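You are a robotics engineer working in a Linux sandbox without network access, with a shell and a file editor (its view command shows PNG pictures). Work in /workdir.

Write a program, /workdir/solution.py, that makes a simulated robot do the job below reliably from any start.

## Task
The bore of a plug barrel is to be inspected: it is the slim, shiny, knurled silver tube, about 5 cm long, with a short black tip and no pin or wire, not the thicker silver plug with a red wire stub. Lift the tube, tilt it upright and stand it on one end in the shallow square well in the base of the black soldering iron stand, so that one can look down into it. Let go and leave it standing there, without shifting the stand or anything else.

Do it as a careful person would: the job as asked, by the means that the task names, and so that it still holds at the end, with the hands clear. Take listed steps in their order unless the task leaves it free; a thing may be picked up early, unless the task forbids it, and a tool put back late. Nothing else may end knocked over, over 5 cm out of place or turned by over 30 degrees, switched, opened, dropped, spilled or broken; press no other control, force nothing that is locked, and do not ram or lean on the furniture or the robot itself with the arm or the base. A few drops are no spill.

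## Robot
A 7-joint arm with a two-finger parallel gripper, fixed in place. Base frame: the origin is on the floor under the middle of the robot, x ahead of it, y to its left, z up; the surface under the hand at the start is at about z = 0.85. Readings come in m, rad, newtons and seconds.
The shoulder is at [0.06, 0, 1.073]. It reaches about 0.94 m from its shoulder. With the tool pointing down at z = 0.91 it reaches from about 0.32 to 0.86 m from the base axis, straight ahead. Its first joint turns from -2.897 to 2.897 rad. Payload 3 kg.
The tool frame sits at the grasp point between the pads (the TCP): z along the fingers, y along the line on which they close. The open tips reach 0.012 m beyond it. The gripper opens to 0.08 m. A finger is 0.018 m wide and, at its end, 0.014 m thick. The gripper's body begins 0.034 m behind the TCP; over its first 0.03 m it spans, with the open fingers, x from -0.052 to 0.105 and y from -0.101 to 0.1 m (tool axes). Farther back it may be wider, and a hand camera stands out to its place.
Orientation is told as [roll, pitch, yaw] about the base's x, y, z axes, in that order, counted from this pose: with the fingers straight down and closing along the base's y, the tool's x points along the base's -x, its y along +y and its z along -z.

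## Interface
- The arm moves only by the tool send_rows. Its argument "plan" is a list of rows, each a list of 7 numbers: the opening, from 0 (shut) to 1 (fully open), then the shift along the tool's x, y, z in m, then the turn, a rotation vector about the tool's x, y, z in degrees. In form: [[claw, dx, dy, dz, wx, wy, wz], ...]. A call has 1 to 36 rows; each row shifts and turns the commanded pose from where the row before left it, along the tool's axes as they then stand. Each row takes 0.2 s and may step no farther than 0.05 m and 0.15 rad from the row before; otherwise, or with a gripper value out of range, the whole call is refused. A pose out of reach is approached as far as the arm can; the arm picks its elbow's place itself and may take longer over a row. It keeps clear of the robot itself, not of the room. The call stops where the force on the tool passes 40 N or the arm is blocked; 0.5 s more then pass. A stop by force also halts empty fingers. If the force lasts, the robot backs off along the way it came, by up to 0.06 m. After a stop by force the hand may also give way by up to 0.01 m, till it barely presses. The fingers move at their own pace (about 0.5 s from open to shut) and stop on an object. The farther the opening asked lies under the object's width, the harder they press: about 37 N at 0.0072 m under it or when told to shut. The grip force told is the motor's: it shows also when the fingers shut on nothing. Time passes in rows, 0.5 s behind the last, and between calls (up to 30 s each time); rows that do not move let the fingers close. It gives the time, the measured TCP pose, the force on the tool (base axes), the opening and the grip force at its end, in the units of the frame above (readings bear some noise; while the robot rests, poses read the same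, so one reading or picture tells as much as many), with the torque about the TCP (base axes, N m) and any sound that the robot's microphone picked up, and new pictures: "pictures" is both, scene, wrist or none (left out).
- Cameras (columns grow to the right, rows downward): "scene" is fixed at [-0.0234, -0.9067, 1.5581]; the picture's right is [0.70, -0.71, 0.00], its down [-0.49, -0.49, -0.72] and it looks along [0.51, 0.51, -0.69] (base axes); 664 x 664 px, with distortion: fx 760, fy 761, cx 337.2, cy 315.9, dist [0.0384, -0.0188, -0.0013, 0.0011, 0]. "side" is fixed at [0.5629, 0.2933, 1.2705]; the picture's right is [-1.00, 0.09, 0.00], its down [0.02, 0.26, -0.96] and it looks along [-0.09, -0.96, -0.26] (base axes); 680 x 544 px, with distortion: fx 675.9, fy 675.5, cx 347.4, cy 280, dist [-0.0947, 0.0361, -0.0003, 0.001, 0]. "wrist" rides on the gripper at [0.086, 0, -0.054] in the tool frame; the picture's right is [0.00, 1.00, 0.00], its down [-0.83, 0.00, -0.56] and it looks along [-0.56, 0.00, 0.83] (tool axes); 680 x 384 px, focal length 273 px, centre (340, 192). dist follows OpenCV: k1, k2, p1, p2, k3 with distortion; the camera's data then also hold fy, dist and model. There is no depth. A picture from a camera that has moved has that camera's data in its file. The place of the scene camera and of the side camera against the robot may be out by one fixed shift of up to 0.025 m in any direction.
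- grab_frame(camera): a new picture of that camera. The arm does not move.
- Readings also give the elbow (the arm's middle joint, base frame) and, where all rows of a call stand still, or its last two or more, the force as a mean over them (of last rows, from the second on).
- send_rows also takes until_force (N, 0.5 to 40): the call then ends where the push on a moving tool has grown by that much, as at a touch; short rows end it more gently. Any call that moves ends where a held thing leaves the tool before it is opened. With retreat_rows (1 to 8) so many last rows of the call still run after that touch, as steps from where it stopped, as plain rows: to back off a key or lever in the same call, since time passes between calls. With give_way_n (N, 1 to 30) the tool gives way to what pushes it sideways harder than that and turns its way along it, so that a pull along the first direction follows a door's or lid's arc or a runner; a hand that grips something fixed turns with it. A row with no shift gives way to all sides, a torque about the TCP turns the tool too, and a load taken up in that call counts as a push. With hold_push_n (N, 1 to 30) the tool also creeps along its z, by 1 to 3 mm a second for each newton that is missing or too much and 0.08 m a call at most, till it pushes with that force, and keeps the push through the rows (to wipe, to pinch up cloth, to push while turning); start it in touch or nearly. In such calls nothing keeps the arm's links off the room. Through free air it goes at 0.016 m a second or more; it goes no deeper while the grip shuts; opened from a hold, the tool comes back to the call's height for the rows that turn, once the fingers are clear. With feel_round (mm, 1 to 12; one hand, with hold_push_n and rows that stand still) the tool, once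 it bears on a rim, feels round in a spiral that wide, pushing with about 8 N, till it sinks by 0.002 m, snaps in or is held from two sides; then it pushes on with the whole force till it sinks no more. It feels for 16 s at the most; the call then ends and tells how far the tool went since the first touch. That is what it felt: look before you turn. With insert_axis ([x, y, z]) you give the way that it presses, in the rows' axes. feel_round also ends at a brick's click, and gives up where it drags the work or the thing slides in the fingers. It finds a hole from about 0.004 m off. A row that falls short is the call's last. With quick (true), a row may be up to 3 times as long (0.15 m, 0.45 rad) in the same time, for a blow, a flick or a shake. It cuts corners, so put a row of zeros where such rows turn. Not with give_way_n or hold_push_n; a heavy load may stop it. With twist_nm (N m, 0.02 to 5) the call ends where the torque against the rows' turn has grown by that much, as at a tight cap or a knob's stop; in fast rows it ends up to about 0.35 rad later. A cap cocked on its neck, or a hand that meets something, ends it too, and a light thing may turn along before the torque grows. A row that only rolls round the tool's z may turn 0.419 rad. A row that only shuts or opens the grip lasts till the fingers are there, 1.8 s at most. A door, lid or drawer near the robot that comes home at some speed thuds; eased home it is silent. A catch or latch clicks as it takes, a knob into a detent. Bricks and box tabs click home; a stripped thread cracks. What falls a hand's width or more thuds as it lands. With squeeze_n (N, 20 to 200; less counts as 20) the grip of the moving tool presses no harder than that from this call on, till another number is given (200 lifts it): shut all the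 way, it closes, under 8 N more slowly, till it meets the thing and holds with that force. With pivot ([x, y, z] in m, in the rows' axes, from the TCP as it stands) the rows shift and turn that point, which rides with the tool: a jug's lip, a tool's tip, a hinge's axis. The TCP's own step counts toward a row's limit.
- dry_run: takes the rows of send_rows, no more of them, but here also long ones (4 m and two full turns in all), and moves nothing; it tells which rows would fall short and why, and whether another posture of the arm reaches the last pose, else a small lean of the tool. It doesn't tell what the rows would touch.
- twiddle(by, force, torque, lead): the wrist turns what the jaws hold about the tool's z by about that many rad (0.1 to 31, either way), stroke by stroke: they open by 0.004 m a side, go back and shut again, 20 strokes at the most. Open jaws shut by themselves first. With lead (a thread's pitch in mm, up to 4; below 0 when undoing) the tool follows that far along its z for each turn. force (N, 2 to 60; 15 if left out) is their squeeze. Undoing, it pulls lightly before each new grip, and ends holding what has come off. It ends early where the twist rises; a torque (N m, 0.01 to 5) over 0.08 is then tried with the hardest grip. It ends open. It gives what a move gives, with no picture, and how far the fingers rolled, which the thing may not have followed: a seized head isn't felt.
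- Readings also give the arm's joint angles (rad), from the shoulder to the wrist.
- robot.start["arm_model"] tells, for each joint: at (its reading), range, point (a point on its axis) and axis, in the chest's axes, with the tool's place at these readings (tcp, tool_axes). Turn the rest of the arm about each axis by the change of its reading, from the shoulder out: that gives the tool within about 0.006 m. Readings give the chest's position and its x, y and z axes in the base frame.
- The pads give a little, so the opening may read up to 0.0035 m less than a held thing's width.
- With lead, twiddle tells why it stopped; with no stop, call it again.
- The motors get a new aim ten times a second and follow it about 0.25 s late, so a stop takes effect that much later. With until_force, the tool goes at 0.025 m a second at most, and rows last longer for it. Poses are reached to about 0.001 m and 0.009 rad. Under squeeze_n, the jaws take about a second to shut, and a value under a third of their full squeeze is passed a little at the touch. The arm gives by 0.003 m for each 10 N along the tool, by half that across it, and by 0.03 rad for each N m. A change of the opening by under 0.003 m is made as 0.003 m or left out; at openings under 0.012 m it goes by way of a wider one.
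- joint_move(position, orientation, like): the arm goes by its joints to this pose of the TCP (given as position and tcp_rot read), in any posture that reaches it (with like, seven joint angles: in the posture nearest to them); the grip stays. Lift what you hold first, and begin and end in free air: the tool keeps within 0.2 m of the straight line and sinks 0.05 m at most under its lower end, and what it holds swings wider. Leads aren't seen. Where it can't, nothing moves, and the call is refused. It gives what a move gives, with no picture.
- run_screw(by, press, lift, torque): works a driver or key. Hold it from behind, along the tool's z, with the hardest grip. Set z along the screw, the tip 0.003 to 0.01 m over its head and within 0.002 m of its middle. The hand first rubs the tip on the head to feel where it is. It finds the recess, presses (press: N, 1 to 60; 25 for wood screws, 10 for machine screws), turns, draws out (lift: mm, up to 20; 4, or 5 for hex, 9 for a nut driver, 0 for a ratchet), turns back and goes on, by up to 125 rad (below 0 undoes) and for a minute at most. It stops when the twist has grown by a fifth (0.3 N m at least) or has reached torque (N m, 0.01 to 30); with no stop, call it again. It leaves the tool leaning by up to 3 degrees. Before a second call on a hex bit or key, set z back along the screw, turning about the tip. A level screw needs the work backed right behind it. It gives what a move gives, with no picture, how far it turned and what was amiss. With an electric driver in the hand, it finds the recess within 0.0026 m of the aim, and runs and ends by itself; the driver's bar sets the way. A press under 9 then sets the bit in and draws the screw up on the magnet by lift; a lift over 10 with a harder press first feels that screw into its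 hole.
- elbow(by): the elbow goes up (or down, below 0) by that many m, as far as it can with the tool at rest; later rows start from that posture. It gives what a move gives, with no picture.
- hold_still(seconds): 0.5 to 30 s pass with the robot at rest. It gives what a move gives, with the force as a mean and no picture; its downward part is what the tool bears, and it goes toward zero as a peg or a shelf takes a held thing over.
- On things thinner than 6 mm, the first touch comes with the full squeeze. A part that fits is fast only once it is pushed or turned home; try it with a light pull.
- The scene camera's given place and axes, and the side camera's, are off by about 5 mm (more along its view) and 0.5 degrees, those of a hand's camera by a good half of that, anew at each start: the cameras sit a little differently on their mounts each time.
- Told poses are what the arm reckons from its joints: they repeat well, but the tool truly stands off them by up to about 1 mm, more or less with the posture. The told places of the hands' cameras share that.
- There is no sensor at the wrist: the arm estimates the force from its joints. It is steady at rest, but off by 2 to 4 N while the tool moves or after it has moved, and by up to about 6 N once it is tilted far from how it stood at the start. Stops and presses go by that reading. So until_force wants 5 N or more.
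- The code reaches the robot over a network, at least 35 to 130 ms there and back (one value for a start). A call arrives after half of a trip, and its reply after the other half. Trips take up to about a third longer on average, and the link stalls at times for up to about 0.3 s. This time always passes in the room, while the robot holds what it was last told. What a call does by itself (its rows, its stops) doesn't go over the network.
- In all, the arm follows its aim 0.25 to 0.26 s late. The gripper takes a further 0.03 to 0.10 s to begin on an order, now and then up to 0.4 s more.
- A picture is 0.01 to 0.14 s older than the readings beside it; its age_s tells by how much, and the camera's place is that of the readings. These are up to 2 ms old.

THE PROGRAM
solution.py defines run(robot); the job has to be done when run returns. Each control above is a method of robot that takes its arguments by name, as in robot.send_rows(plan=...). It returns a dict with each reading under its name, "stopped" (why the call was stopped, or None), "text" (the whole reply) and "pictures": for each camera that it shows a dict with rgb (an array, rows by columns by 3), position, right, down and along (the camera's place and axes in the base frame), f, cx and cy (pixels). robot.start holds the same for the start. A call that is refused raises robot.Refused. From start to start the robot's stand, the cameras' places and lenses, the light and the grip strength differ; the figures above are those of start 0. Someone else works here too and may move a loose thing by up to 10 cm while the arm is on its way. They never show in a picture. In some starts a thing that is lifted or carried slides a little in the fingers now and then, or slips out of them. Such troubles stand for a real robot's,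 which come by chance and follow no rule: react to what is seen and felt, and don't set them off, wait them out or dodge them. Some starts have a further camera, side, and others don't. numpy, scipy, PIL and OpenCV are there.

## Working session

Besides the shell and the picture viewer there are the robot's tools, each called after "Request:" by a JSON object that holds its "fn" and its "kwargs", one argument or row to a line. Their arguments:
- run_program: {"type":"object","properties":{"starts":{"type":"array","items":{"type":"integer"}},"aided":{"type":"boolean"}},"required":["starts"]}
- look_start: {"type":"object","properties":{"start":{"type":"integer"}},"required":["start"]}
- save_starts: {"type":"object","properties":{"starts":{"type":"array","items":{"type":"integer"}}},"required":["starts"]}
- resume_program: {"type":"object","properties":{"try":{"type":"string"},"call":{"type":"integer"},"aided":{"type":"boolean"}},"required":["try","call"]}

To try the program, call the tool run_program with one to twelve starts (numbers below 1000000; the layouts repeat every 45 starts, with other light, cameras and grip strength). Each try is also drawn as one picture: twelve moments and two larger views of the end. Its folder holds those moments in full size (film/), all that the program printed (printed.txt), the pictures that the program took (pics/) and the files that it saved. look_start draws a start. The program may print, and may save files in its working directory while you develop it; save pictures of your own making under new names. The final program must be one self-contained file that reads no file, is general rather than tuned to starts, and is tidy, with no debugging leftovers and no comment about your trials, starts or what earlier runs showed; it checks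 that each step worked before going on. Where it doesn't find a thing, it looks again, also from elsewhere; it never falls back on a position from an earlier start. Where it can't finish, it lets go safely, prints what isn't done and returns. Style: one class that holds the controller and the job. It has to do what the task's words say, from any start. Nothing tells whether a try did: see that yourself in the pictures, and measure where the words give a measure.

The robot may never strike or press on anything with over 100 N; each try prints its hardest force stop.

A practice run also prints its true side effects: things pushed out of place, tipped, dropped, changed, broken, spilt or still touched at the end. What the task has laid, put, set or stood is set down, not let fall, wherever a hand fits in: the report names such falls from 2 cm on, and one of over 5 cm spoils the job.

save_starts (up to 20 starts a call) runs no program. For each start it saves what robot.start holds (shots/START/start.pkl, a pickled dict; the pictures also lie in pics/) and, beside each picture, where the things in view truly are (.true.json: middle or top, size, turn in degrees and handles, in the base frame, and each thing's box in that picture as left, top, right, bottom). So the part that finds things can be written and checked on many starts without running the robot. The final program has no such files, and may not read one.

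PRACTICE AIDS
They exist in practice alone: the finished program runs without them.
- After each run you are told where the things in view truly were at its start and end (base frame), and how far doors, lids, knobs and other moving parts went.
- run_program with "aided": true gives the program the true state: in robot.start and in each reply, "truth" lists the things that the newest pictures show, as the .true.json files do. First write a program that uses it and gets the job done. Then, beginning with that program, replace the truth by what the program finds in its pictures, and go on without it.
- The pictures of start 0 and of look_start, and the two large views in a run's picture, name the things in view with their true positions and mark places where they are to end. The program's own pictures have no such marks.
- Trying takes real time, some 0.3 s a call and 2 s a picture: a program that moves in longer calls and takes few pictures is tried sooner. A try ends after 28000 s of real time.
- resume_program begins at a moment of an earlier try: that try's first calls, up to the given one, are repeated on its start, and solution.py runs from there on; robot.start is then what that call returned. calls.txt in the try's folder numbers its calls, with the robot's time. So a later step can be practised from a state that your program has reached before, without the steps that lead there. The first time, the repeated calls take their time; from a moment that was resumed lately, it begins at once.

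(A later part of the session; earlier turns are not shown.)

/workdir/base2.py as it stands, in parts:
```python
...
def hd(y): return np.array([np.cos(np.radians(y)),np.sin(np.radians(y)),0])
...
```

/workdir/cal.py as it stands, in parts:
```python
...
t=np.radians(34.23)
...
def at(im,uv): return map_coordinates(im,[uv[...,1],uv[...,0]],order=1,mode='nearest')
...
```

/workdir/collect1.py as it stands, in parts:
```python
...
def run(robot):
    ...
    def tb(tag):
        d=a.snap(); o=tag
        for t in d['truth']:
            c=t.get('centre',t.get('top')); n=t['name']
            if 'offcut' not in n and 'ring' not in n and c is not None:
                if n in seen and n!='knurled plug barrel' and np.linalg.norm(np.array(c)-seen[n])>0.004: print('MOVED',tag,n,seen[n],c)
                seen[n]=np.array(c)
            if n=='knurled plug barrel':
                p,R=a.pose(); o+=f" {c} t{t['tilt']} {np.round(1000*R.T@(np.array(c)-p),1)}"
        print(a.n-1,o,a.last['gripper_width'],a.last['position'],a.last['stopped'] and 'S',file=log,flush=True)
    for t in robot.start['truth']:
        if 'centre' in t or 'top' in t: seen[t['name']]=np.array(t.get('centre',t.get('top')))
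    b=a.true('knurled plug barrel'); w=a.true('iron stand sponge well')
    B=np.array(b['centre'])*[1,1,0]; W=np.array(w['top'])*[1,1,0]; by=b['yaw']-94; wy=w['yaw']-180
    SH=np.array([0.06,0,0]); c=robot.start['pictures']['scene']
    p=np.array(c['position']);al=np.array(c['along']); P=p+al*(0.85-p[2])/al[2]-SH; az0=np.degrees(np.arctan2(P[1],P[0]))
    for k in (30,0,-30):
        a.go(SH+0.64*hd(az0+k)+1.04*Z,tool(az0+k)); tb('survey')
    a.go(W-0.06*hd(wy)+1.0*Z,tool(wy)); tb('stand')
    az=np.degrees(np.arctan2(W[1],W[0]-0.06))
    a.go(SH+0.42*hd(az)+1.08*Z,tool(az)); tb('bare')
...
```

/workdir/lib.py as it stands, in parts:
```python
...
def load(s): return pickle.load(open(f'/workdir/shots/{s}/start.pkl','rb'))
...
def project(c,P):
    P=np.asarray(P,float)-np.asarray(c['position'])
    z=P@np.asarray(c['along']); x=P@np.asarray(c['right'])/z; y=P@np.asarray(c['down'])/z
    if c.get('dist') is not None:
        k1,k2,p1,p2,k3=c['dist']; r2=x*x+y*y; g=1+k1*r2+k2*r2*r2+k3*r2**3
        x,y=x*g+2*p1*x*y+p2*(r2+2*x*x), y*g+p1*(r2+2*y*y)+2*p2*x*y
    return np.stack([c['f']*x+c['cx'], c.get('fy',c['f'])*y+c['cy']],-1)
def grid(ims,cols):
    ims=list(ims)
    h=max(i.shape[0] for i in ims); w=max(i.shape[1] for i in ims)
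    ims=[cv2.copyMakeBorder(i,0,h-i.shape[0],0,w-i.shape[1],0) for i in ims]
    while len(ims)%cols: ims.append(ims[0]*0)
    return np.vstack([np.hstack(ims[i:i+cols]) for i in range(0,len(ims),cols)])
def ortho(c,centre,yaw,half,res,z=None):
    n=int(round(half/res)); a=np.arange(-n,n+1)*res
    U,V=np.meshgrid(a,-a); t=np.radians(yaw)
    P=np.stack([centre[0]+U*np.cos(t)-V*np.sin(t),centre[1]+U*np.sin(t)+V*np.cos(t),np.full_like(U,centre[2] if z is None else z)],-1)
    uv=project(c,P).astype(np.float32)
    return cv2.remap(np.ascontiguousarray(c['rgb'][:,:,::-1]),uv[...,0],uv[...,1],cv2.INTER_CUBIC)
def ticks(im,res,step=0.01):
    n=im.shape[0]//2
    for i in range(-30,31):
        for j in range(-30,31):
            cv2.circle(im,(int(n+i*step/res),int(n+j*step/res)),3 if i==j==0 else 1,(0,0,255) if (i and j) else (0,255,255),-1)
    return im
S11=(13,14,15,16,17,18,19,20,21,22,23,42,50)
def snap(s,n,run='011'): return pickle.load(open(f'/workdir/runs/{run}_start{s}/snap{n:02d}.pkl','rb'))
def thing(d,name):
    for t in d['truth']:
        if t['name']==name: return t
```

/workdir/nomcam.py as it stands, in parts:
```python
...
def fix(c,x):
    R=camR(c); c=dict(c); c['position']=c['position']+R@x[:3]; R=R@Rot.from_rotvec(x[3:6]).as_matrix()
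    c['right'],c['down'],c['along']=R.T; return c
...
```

View /workdir/v/a.png

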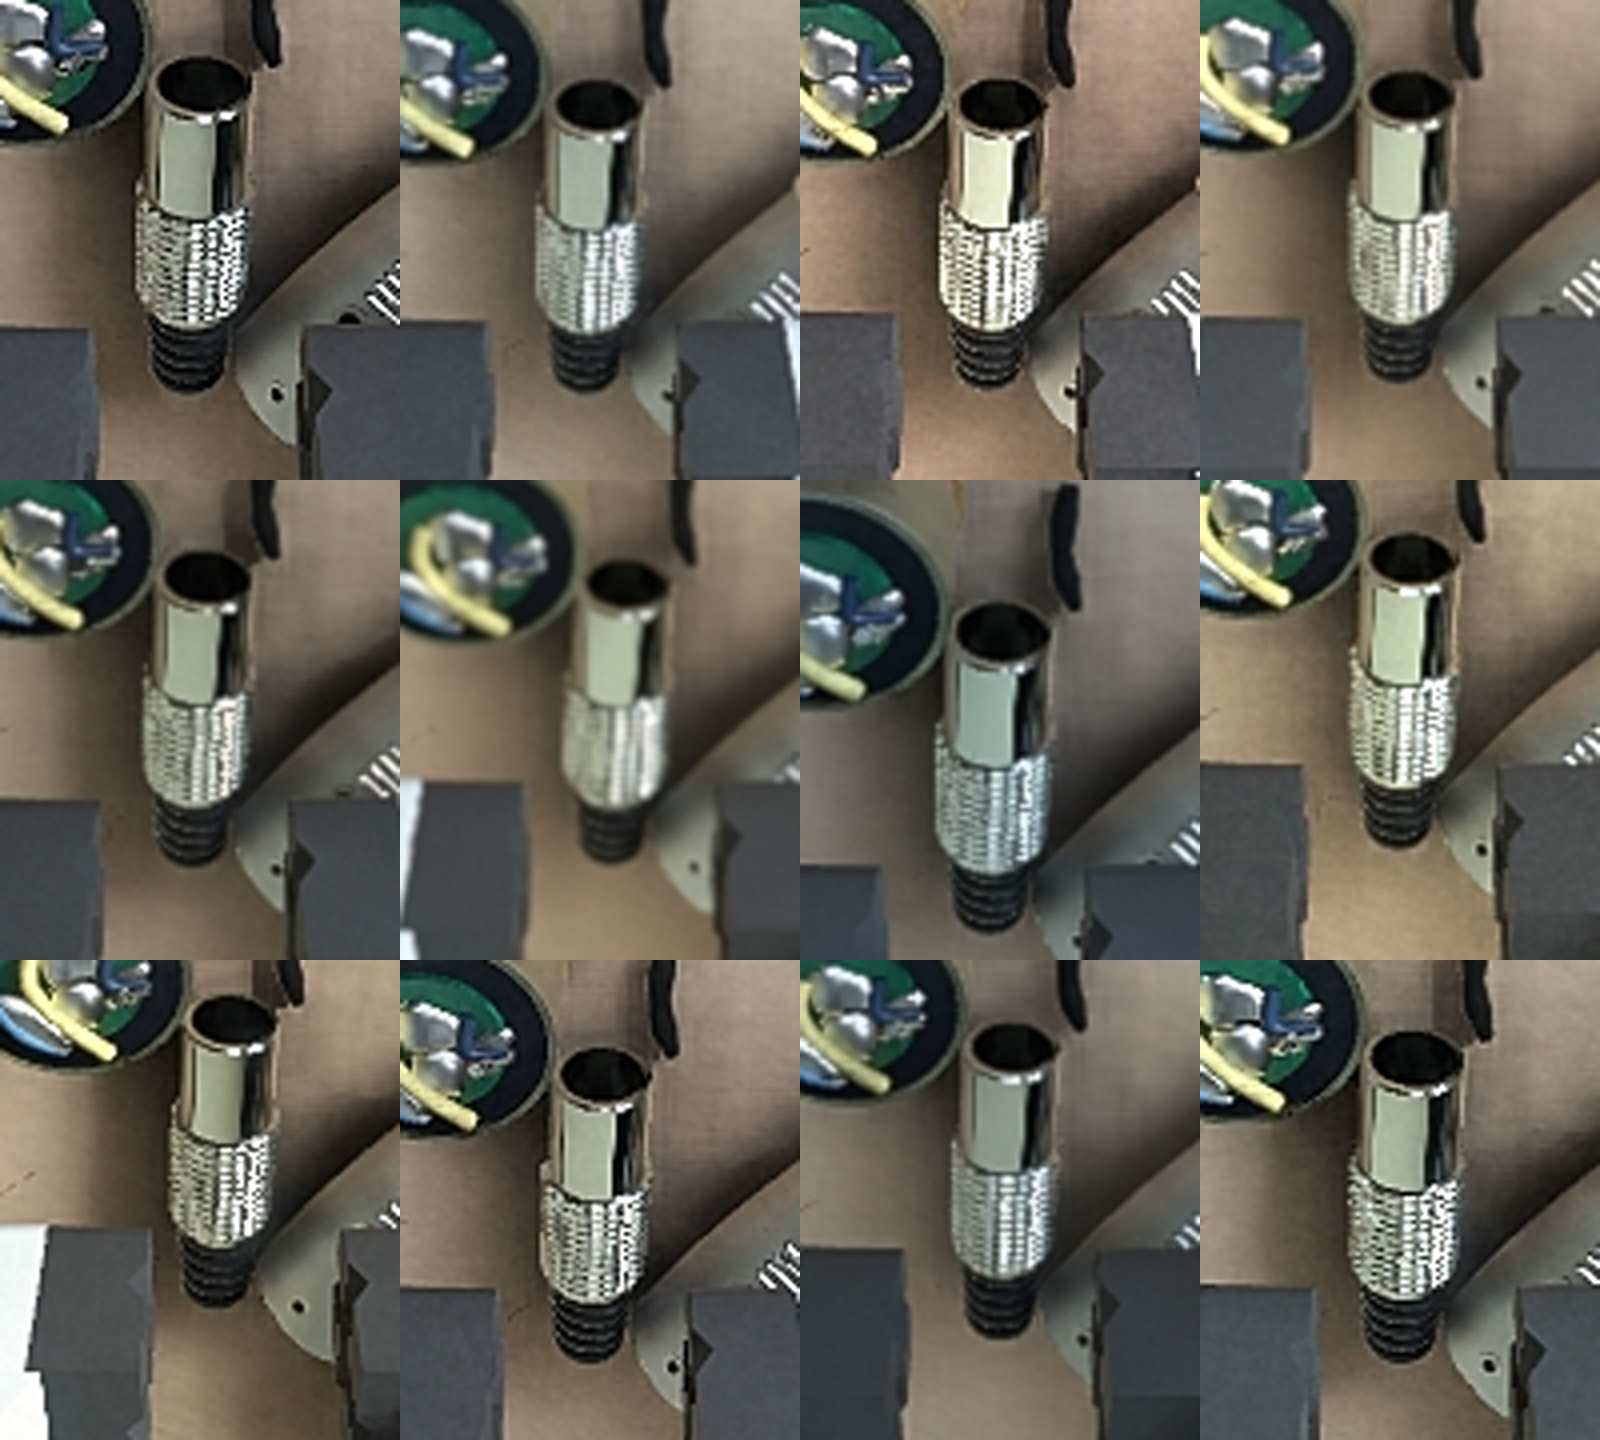

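```bash
cd /workdir && cat > t.py <<'E'
from lib import *
ims=[]
for s in S11:
    for n in (0,1,2,3,5,12):
        d=snap(s,n); c=d['pic']; b=thing(d,'knurled plug barrel')
        if b is None: continue
        u,v=np.int32(project(c,b['centre']))
        if not(0<u<680 and 0<v<384): continue
        k=28 if n<5 else 56
        im=cv2.getRectSubPix(np.ascontiguousarray(c['rgb'][:,:,::-1]),(2*k,2*k),(float(u),float(v)))
        im=cv2.resize(im,(196,196),interpolation=cv2.INTER_CUBIC); cv2.putText(im,f'{s}/{n}',(0,12),0,0.45,(0,255,255)); ims.append(im)
print(len(ims))
cv2.imwrite('v/a.png',grid(ims,9))
E
python3 t.py
```

```text
57
```

View /workdir/v/a.png

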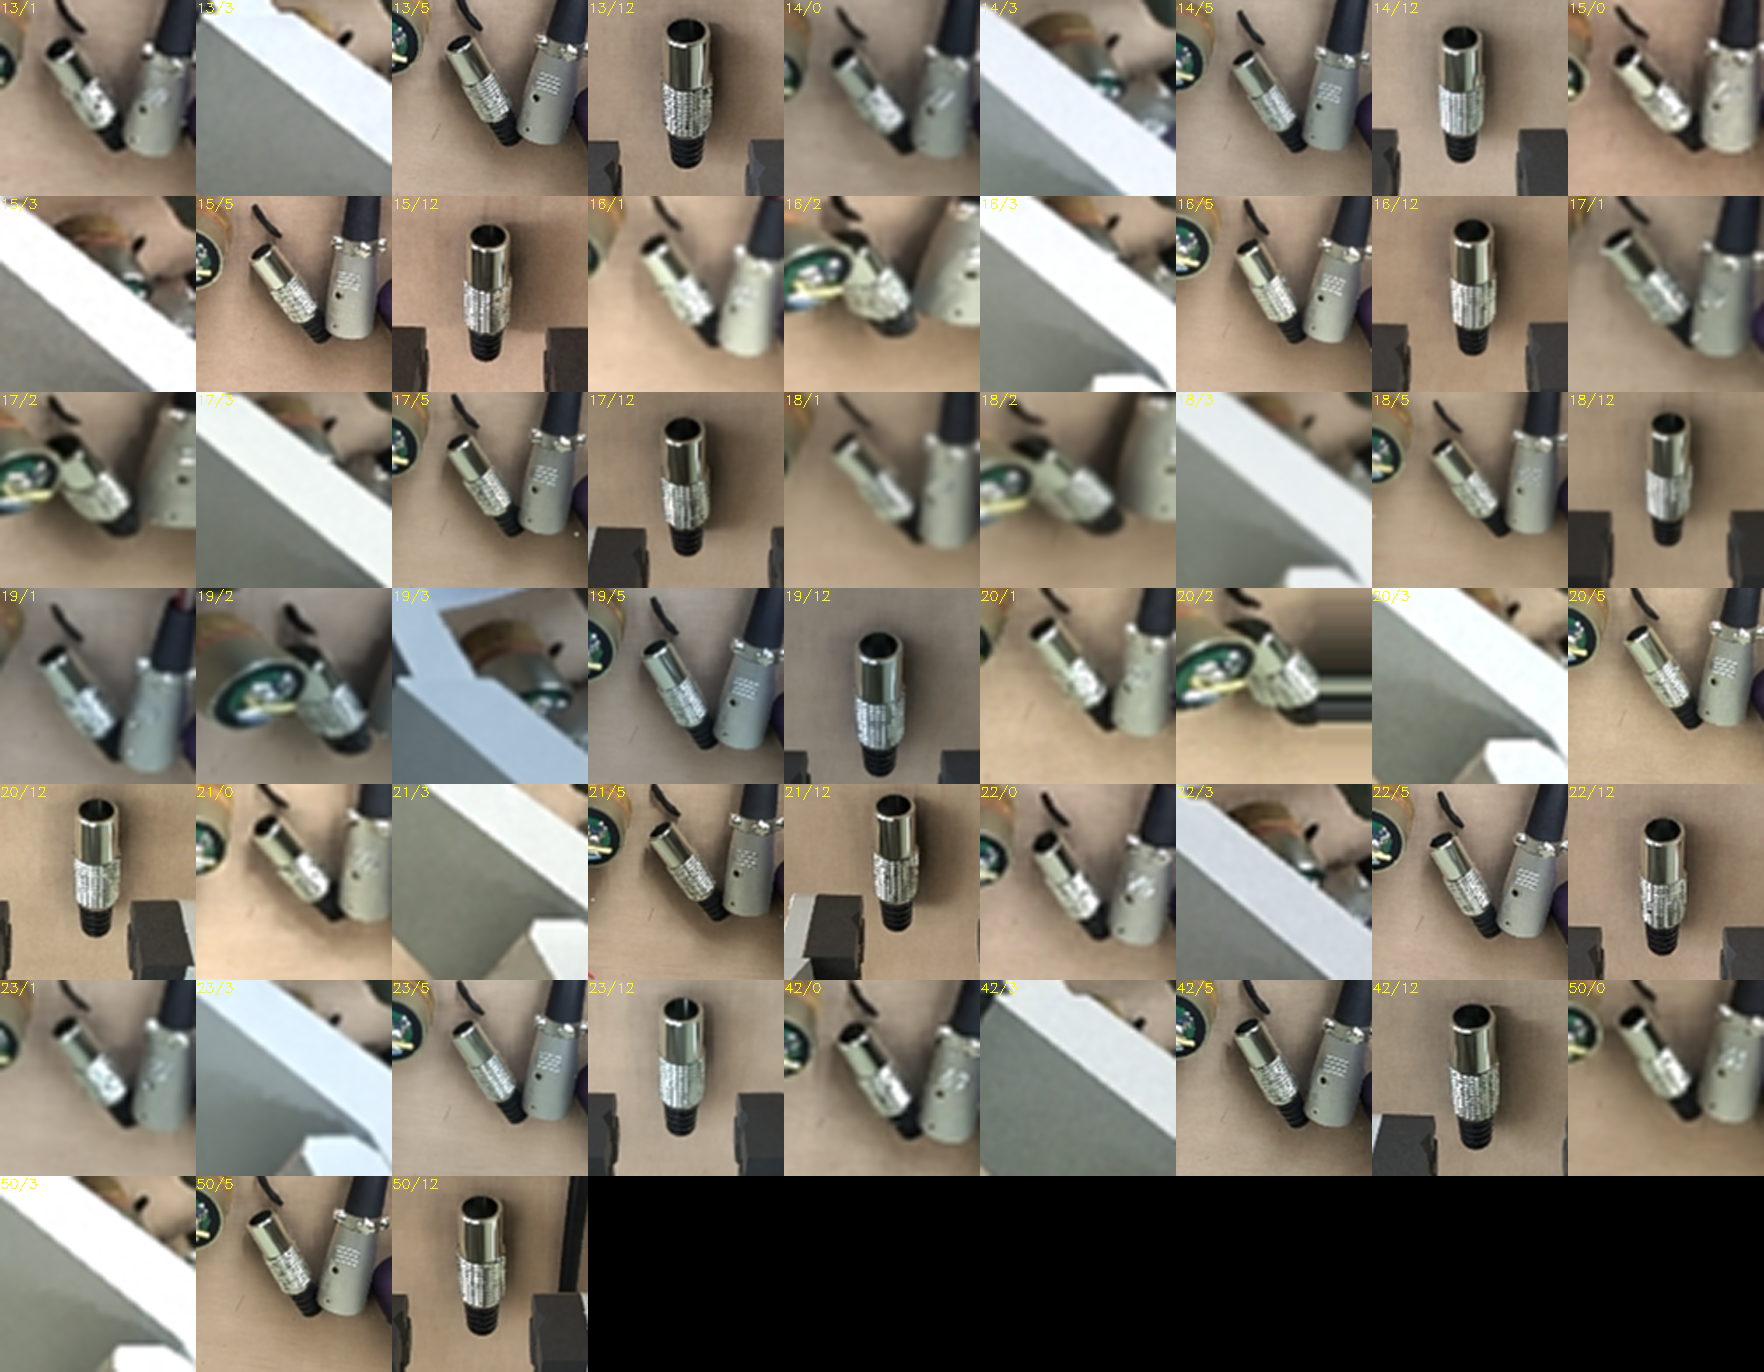

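```bash
cd /workdir && cat > t.py <<'E'
from lib import *
from cal import *
from base2 import hd
import nomcam
np.set_printoptions(suppress=True,linewidth=220,sign=' ',precision=2)
G,X=pickle.load(open('cal1.pkl','rb'))
def woodcol(rgb):
    p=rgb[::4,::4].reshape(-1,3).astype(float)+8; l=np.log(p); ch=l[:,[1,2]]-l[:,[0]]
    ok=(p.mean(1)>60)&(p.max(1)<255)&(ch[:,1]<-0.05)
    m=np.median(ch[ok],0)
    for i in range(3):
        k=ok&(np.linalg.norm(ch-m,axis=1)<0.08); m=np.median(ch[k],0)
    return np.median(p[k],0),k.mean()
for s in S11:
    for n in (0,1,7,12):
        d=snap(s,n); c=nomcam.fix(d['pic'],X[s]); b=thing(d,'knurled plug barrel')
        if b is None: continue
        B=np.array(b['centre']); u,v=project(c,B)
        if not(40<u<640 and 0<v<384): continue
        w,fr=woodcol(c['rgb']); l=np.log(c['rgb']+8.)-np.log(w); F=np.dstack([l.mean(-1),l[...,1]-l[...,0],l[...,2]-l[...,0]])
        e1=hd(b['yaw']-96) if n<12 else hd(np.degrees(np.arctan2(*np.array(c['along'])[[1,0]])))
        e2=np.cross(e1,c['position']-B); e2/=np.linalg.norm(e2); e3=np.cross(e2,e1)
        o=f'{s:2}/{n:2} {w} {fr:.2f}'
        for us,ss,f in (((-5,8),(-3,3),6),((-20,-11),(-2,2),6),((16,22),(-2,2),4),((-15,5),(10,12),0),((-15,5),(-12,-10),0)):
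            U,S=np.meshgrid(np.linspace(*us,8),np.linspace(*ss,4)); P=B+(U[...,None]*e1+S[...,None]*e2+f*e3)/1000
            uv=project(c,P); o+=' '+str(np.array([at(F[...,i],uv).mean() for i in range(3)]))
        print(o)
E
python3 t.py
```

```text
13/ 1 [ 208.  185.  165.] 0.50 [-0.48  0.15  0.24] [-0.96  0.16  0.16] [-1.23  0.12  0.13] [-0.56 -0.02 -0.07] [-0.62  0.    0.01]
13/ 7 [ 158.   140.   122.5] 0.53 [ 0.03  0.15  0.25] [-0.42  0.19  0.22] [-1.68  0.2   0.33] [-0.88 -0.01 -0.07] [-0.83  0.01  0.04]
13/12 [ 189.  168.  150.] 0.88 [-0.62  0.17  0.21] [-0.89  0.13  0.09] [-1.72  0.19  0.34] [-0.19 -0.   -0.01] [-0.85 -0.05 -0.13]
14/ 0 [ 185.  169.  153.] 0.51 [-0.01  0.13  0.22] [-0.41  0.18  0.2 ] [-1.55  0.09  0.08] [-0.4  -0.02 -0.05] [-0.67  0.01  0.02]
14/ 7 [ 165.  151.  134.] 0.56 [-0.05  0.14  0.21] [ 0.01  0.18  0.2 ] [-1.33  0.17  0.26] [-0.52 -0.02 -0.06] [-0.7   0.01  0.05]
14/12 [ 199.  182.  164.] 0.90 [-0.33  0.14  0.19] [-0.68  0.15  0.13] [-1.63  0.12  0.22] [-0.17 -0.   -0.  ] [-0.54 -0.04 -0.1 ]
15/ 0 [ 216.  184.  161.] 0.48 [ 0.04  0.16  0.24] [-0.49  0.16  0.11] [-1.52  0.11  0.13] [-0.49 -0.02 -0.07] [-0.67  0.01  0.01]
15/ 7 [ 181.  153.  130.] 0.48 [ 0.23  0.17  0.27] [-0.08  0.2   0.23] [-1.21  0.15  0.26] [-0.76  0.01 -0.03] [-0.87  0.04  0.06]
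15/12 [ 202.  173.  150.] 0.87 [-0.48  0.13  0.17] [-1.04  0.11  0.06] [-1.91  0.13  0.27] [-0.17 -0.01 -0.01] [-0.76 -0.05 -0.13]
16/ 1 [ 213.  187.  160.] 0.32 [-0.15  0.15  0.26] [-0.28  0.15  0.2 ] [-0.54  0.08  0.12] [-0.17 -0.01 -0.04] [-0.44  0.01  0.04]
16/ 7 [ 165.  144.  121.] 0.55 [ 0.11  0.15  0.23] [ 0.22  0.18  0.22] [-1.15  0.15  0.24] [-0.64  0.   -0.04] [-0.67  0.02  0.07]
16/12 [ 192.  168.  143.] 0.88 [-0.25  0.14  0.22] [-0.79  0.14  0.12] [-1.68  0.14  0.26] [-0.22 -0.02 -0.01] [-0.72 -0.04 -0.11]
17/ 1 [ 203.  183.  160.] 0.54 [-0.46  0.15  0.23] [-0.69  0.13  0.12] [-0.23  0.12  0.15] [-0.33 -0.01 -0.04] [-0.56  0.03  0.05]
17/ 7 [ 149.  133.  114.] 0.49 [-0.    0.15  0.22] [-0.19  0.2   0.2 ] [-1.1   0.12  0.16] [-0.76 -0.01 -0.07] [-0.85  0.02  0.05]
17/12 [ 171.  152.  131.] 0.89 [-0.24  0.14  0.21] [-0.99  0.12  0.07] [-1.8   0.12  0.21] [-0.14 -0.01 -0.02] [-0.91 -0.04 -0.12]
18/ 1 [ 190.  169.  145.] 0.53 [-0.03  0.15  0.25] [-0.5   0.15  0.17] [-0.68  0.11  0.13] [-0.24 -0.01 -0.05] [-0.64  0.01  0.01]
18/ 7 [ 164.  146.  121.] 0.57 [ 0.21  0.15  0.24] [ 0.25  0.17  0.21] [-1.13  0.14  0.22] [-0.51  0.   -0.03] [-0.72  0.01  0.06]
18/12 [ 181.  162.  138.] 0.89 [-0.35  0.13  0.22] [-0.64  0.15  0.17] [-1.38  0.08  0.16] [-0.21 -0.01 -0.02] [-0.6  -0.03 -0.09]
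19/ 1 [ 182.  175.  165.] 0.57 [-0.01  0.14  0.24] [-0.76  0.16  0.14] [-1.04  0.14  0.22] [-0.35 -0.02 -0.05] [-0.6   0.    0.02]
19/ 7 [ 133.  126.  115.] 0.56 [ 0.18  0.17  0.25] [ 0.26  0.19  0.22] [-1.16  0.2   0.3 ] [-0.63  0.03  0.01] [-0.63  0.02  0.08]
19/12 [ 159.  151.  141.] 0.90 [-0.17  0.16  0.24] [-0.85  0.16  0.11] [-1.67  0.16  0.3 ] [-0.22 -0.01 -0.01] [-0.71 -0.03 -0.1 ]
20/ 1 [ 219.  197.  167.] 0.46 [-0.1   0.13  0.25] [-0.37  0.16  0.17] [-1.21  0.07  0.03] [-0.24 -0.01 -0.05] [-0.62 -0.01  0.01]
20/ 7 [ 188.  168.  137.] 0.55 [-0.06  0.15  0.24] [ 0.04  0.18  0.22] [-1.33  0.16  0.25] [-0.54 -0.01 -0.02] [-0.71  0.01  0.05]
20/12 [ 213.  190.  160.] 0.88 [-0.2   0.15  0.24] [-0.61  0.16  0.16] [-1.71  0.15  0.29] [-0.22  0.   -0.  ] [-0.47 -0.03 -0.08]
21/ 0 [ 229.  203.  172.] 0.26 [-0.42  0.14  0.25] [-0.66  0.15  0.15] [-1.36  0.04 -0.05] [-0.53 -0.03 -0.08] [-0.58  0.01  0.01]
21/ 7 [ 176.  157.  131.] 0.50 [-0.1   0.14  0.25] [-0.51  0.16  0.18] [-1.44  0.11  0.16] [-1.05 -0.02 -0.08] [-1.    0.02  0.02]
21/12 [ 190.  169.  144.] 0.88 [-0.41  0.13  0.18] [-0.94  0.12  0.07] [-1.88  0.09  0.17] [-0.23 -0.02 -0.05] [-0.99 -0.05 -0.14]
22/ 0 [ 211.  188.  165.] 0.51 [-0.22  0.15  0.24] [-0.5   0.17  0.16] [-1.64  0.04  0.04] [-0.45 -0.02 -0.06] [-0.61  0.01  0.04]
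22/ 7 [ 156.  139.  121.] 0.52 [-0.31  0.17  0.19] [-0.34  0.21  0.2 ] [-1.43  0.16  0.24] [-0.71 -0.01 -0.07] [-0.74  0.01  0.05]
22/12 [ 196.   173.5  152. ] 0.89 [-0.33  0.15  0.21] [-0.64  0.15  0.13] [-1.78  0.14  0.28] [-0.23 -0.01 -0.01] [-0.66 -0.04 -0.12]
23/ 1 [ 205.  191.  172.] 0.54 [ 0.13  0.13  0.24] [-0.57  0.17  0.17] [-1.61  0.14  0.23] [-0.29 -0.01 -0.04] [-0.59  0.    0.01]
23/ 7 [ 154.  143.  127.] 0.58 [ 0.09  0.14  0.21] [ 0.07  0.17  0.19] [-1.39  0.15  0.24] [-0.48 -0.02 -0.05] [-0.7   0.01  0.04]
23/12 [ 207.  193.  173.] 0.90 [-0.13  0.14  0.22] [-0.53  0.17  0.19] [-1.65  0.15  0.27] [-0.15  0.    0.01] [-0.46 -0.04 -0.08]
42/ 0 [ 201.  183.  161.] 0.48 [-0.17  0.14  0.23] [-0.8   0.18  0.14] [-1.82  0.12  0.18] [-0.61 -0.02 -0.07] [-0.69  0.02  0.04]
42/ 7 [ 164.  150.  131.] 0.52 [-0.04  0.15  0.21] [-0.31  0.2   0.22] [-1.45  0.2   0.32] [-0.88 -0.01 -0.07] [-0.85  0.03  0.06]
42/12 [ 177.  162.  142.] 0.88 [-0.38  0.14  0.2 ] [-0.9   0.13  0.08] [-1.75  0.16  0.3 ] [-0.18  0.   -0.01] [-0.83 -0.03 -0.11]
50/ 0 [ 191.  169.  143.] 0.45 [-0.19  0.15  0.2 ] [ 0.    0.17  0.2 ] [-1.46  0.05 -0.01] [-0.42 -0.02 -0.07] [-0.74  0.02  0.03]
50/ 7 [ 180.  159.  131.] 0.57 [-0.12  0.16  0.24] [ 0.06  0.18  0.21] [-1.32  0.14  0.17] [-0.56 -0.01 -0.05] [-0.78  0.02  0.07]
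50/12 [ 185.  164.  138.] 0.87 [-0.04  0.15  0.23] [-0.57  0.15  0.12] [-1.65  0.17  0.3 ] [-0.25 -0.02 -0.03] [-0.55 -0.04 -0.1 ]
```

```bash
cd /workdir && cat > t.py <<'E'
from lib import *
from cal import *
import nomcam
G,X=pickle.load(open('cal1.pkl','rb'))
ims=[]
for s in (13,14,15,19,21,42):
    for n in (0,1,2,3,17,22):
        d=snap(s,n); c=nomcam.fix(d['pic'],X[s]); w=thing(snap(s,3),'iron stand sponge well')
        W=np.array(w['top']); u,v=project(c,W)
        if not(20<u<660 and 0<v<384) or (W-c['position'])@c['along']<0: continue
        y=w['yaw']-180; C=W+0.03*np.array([np.cos(np.radians(y)),np.sin(np.radians(y)),0])
        im=ortho(c,C,y,0.09,0.0005,0.871); im=np.uint8(255*(im/255.)**0.6); ticks(im,0.0005,0.02); cv2.putText(im,f'{s}/{n}',(0,12),0,0.45,(0,255,255)); ims.append(im)
print(len(ims),w,thing(snap(13,3),'soldering iron stand'),[t['name'] for t in snap(13,3)['truth']])
cv2.imwrite('v/a.png',grid(ims[:20],5))
E
python3 t.py
```

```text
24 {'name': 'iron stand sponge well', 'top': [0.768, -0.226, 0.861], 'size': [0.05, 0.062], 'yaw': -148.0} {'name': 'soldering iron stand', 'centre': [0.46, -0.677, 0.906], 'size': [0.153, 0.087, 0.112], 'yaw': 167.0, 'tilt': 0, 'foot_top_z': [0.85, 0.962]} ['knurled plug barrel', 'iron stand sponge well', 'soldering iron cord', 'soldering iron stand', 'clear plastic tub', 'jack plug of the blue cable', 'string of hot glue', 'taped red lead', 'blue microphone cable', 'taped splice', 'three-wire harness', 'new brass piezo disc', 'yellow and blue wire', 'twin lead', 'green wire', 'thick black insulation offcut']
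```

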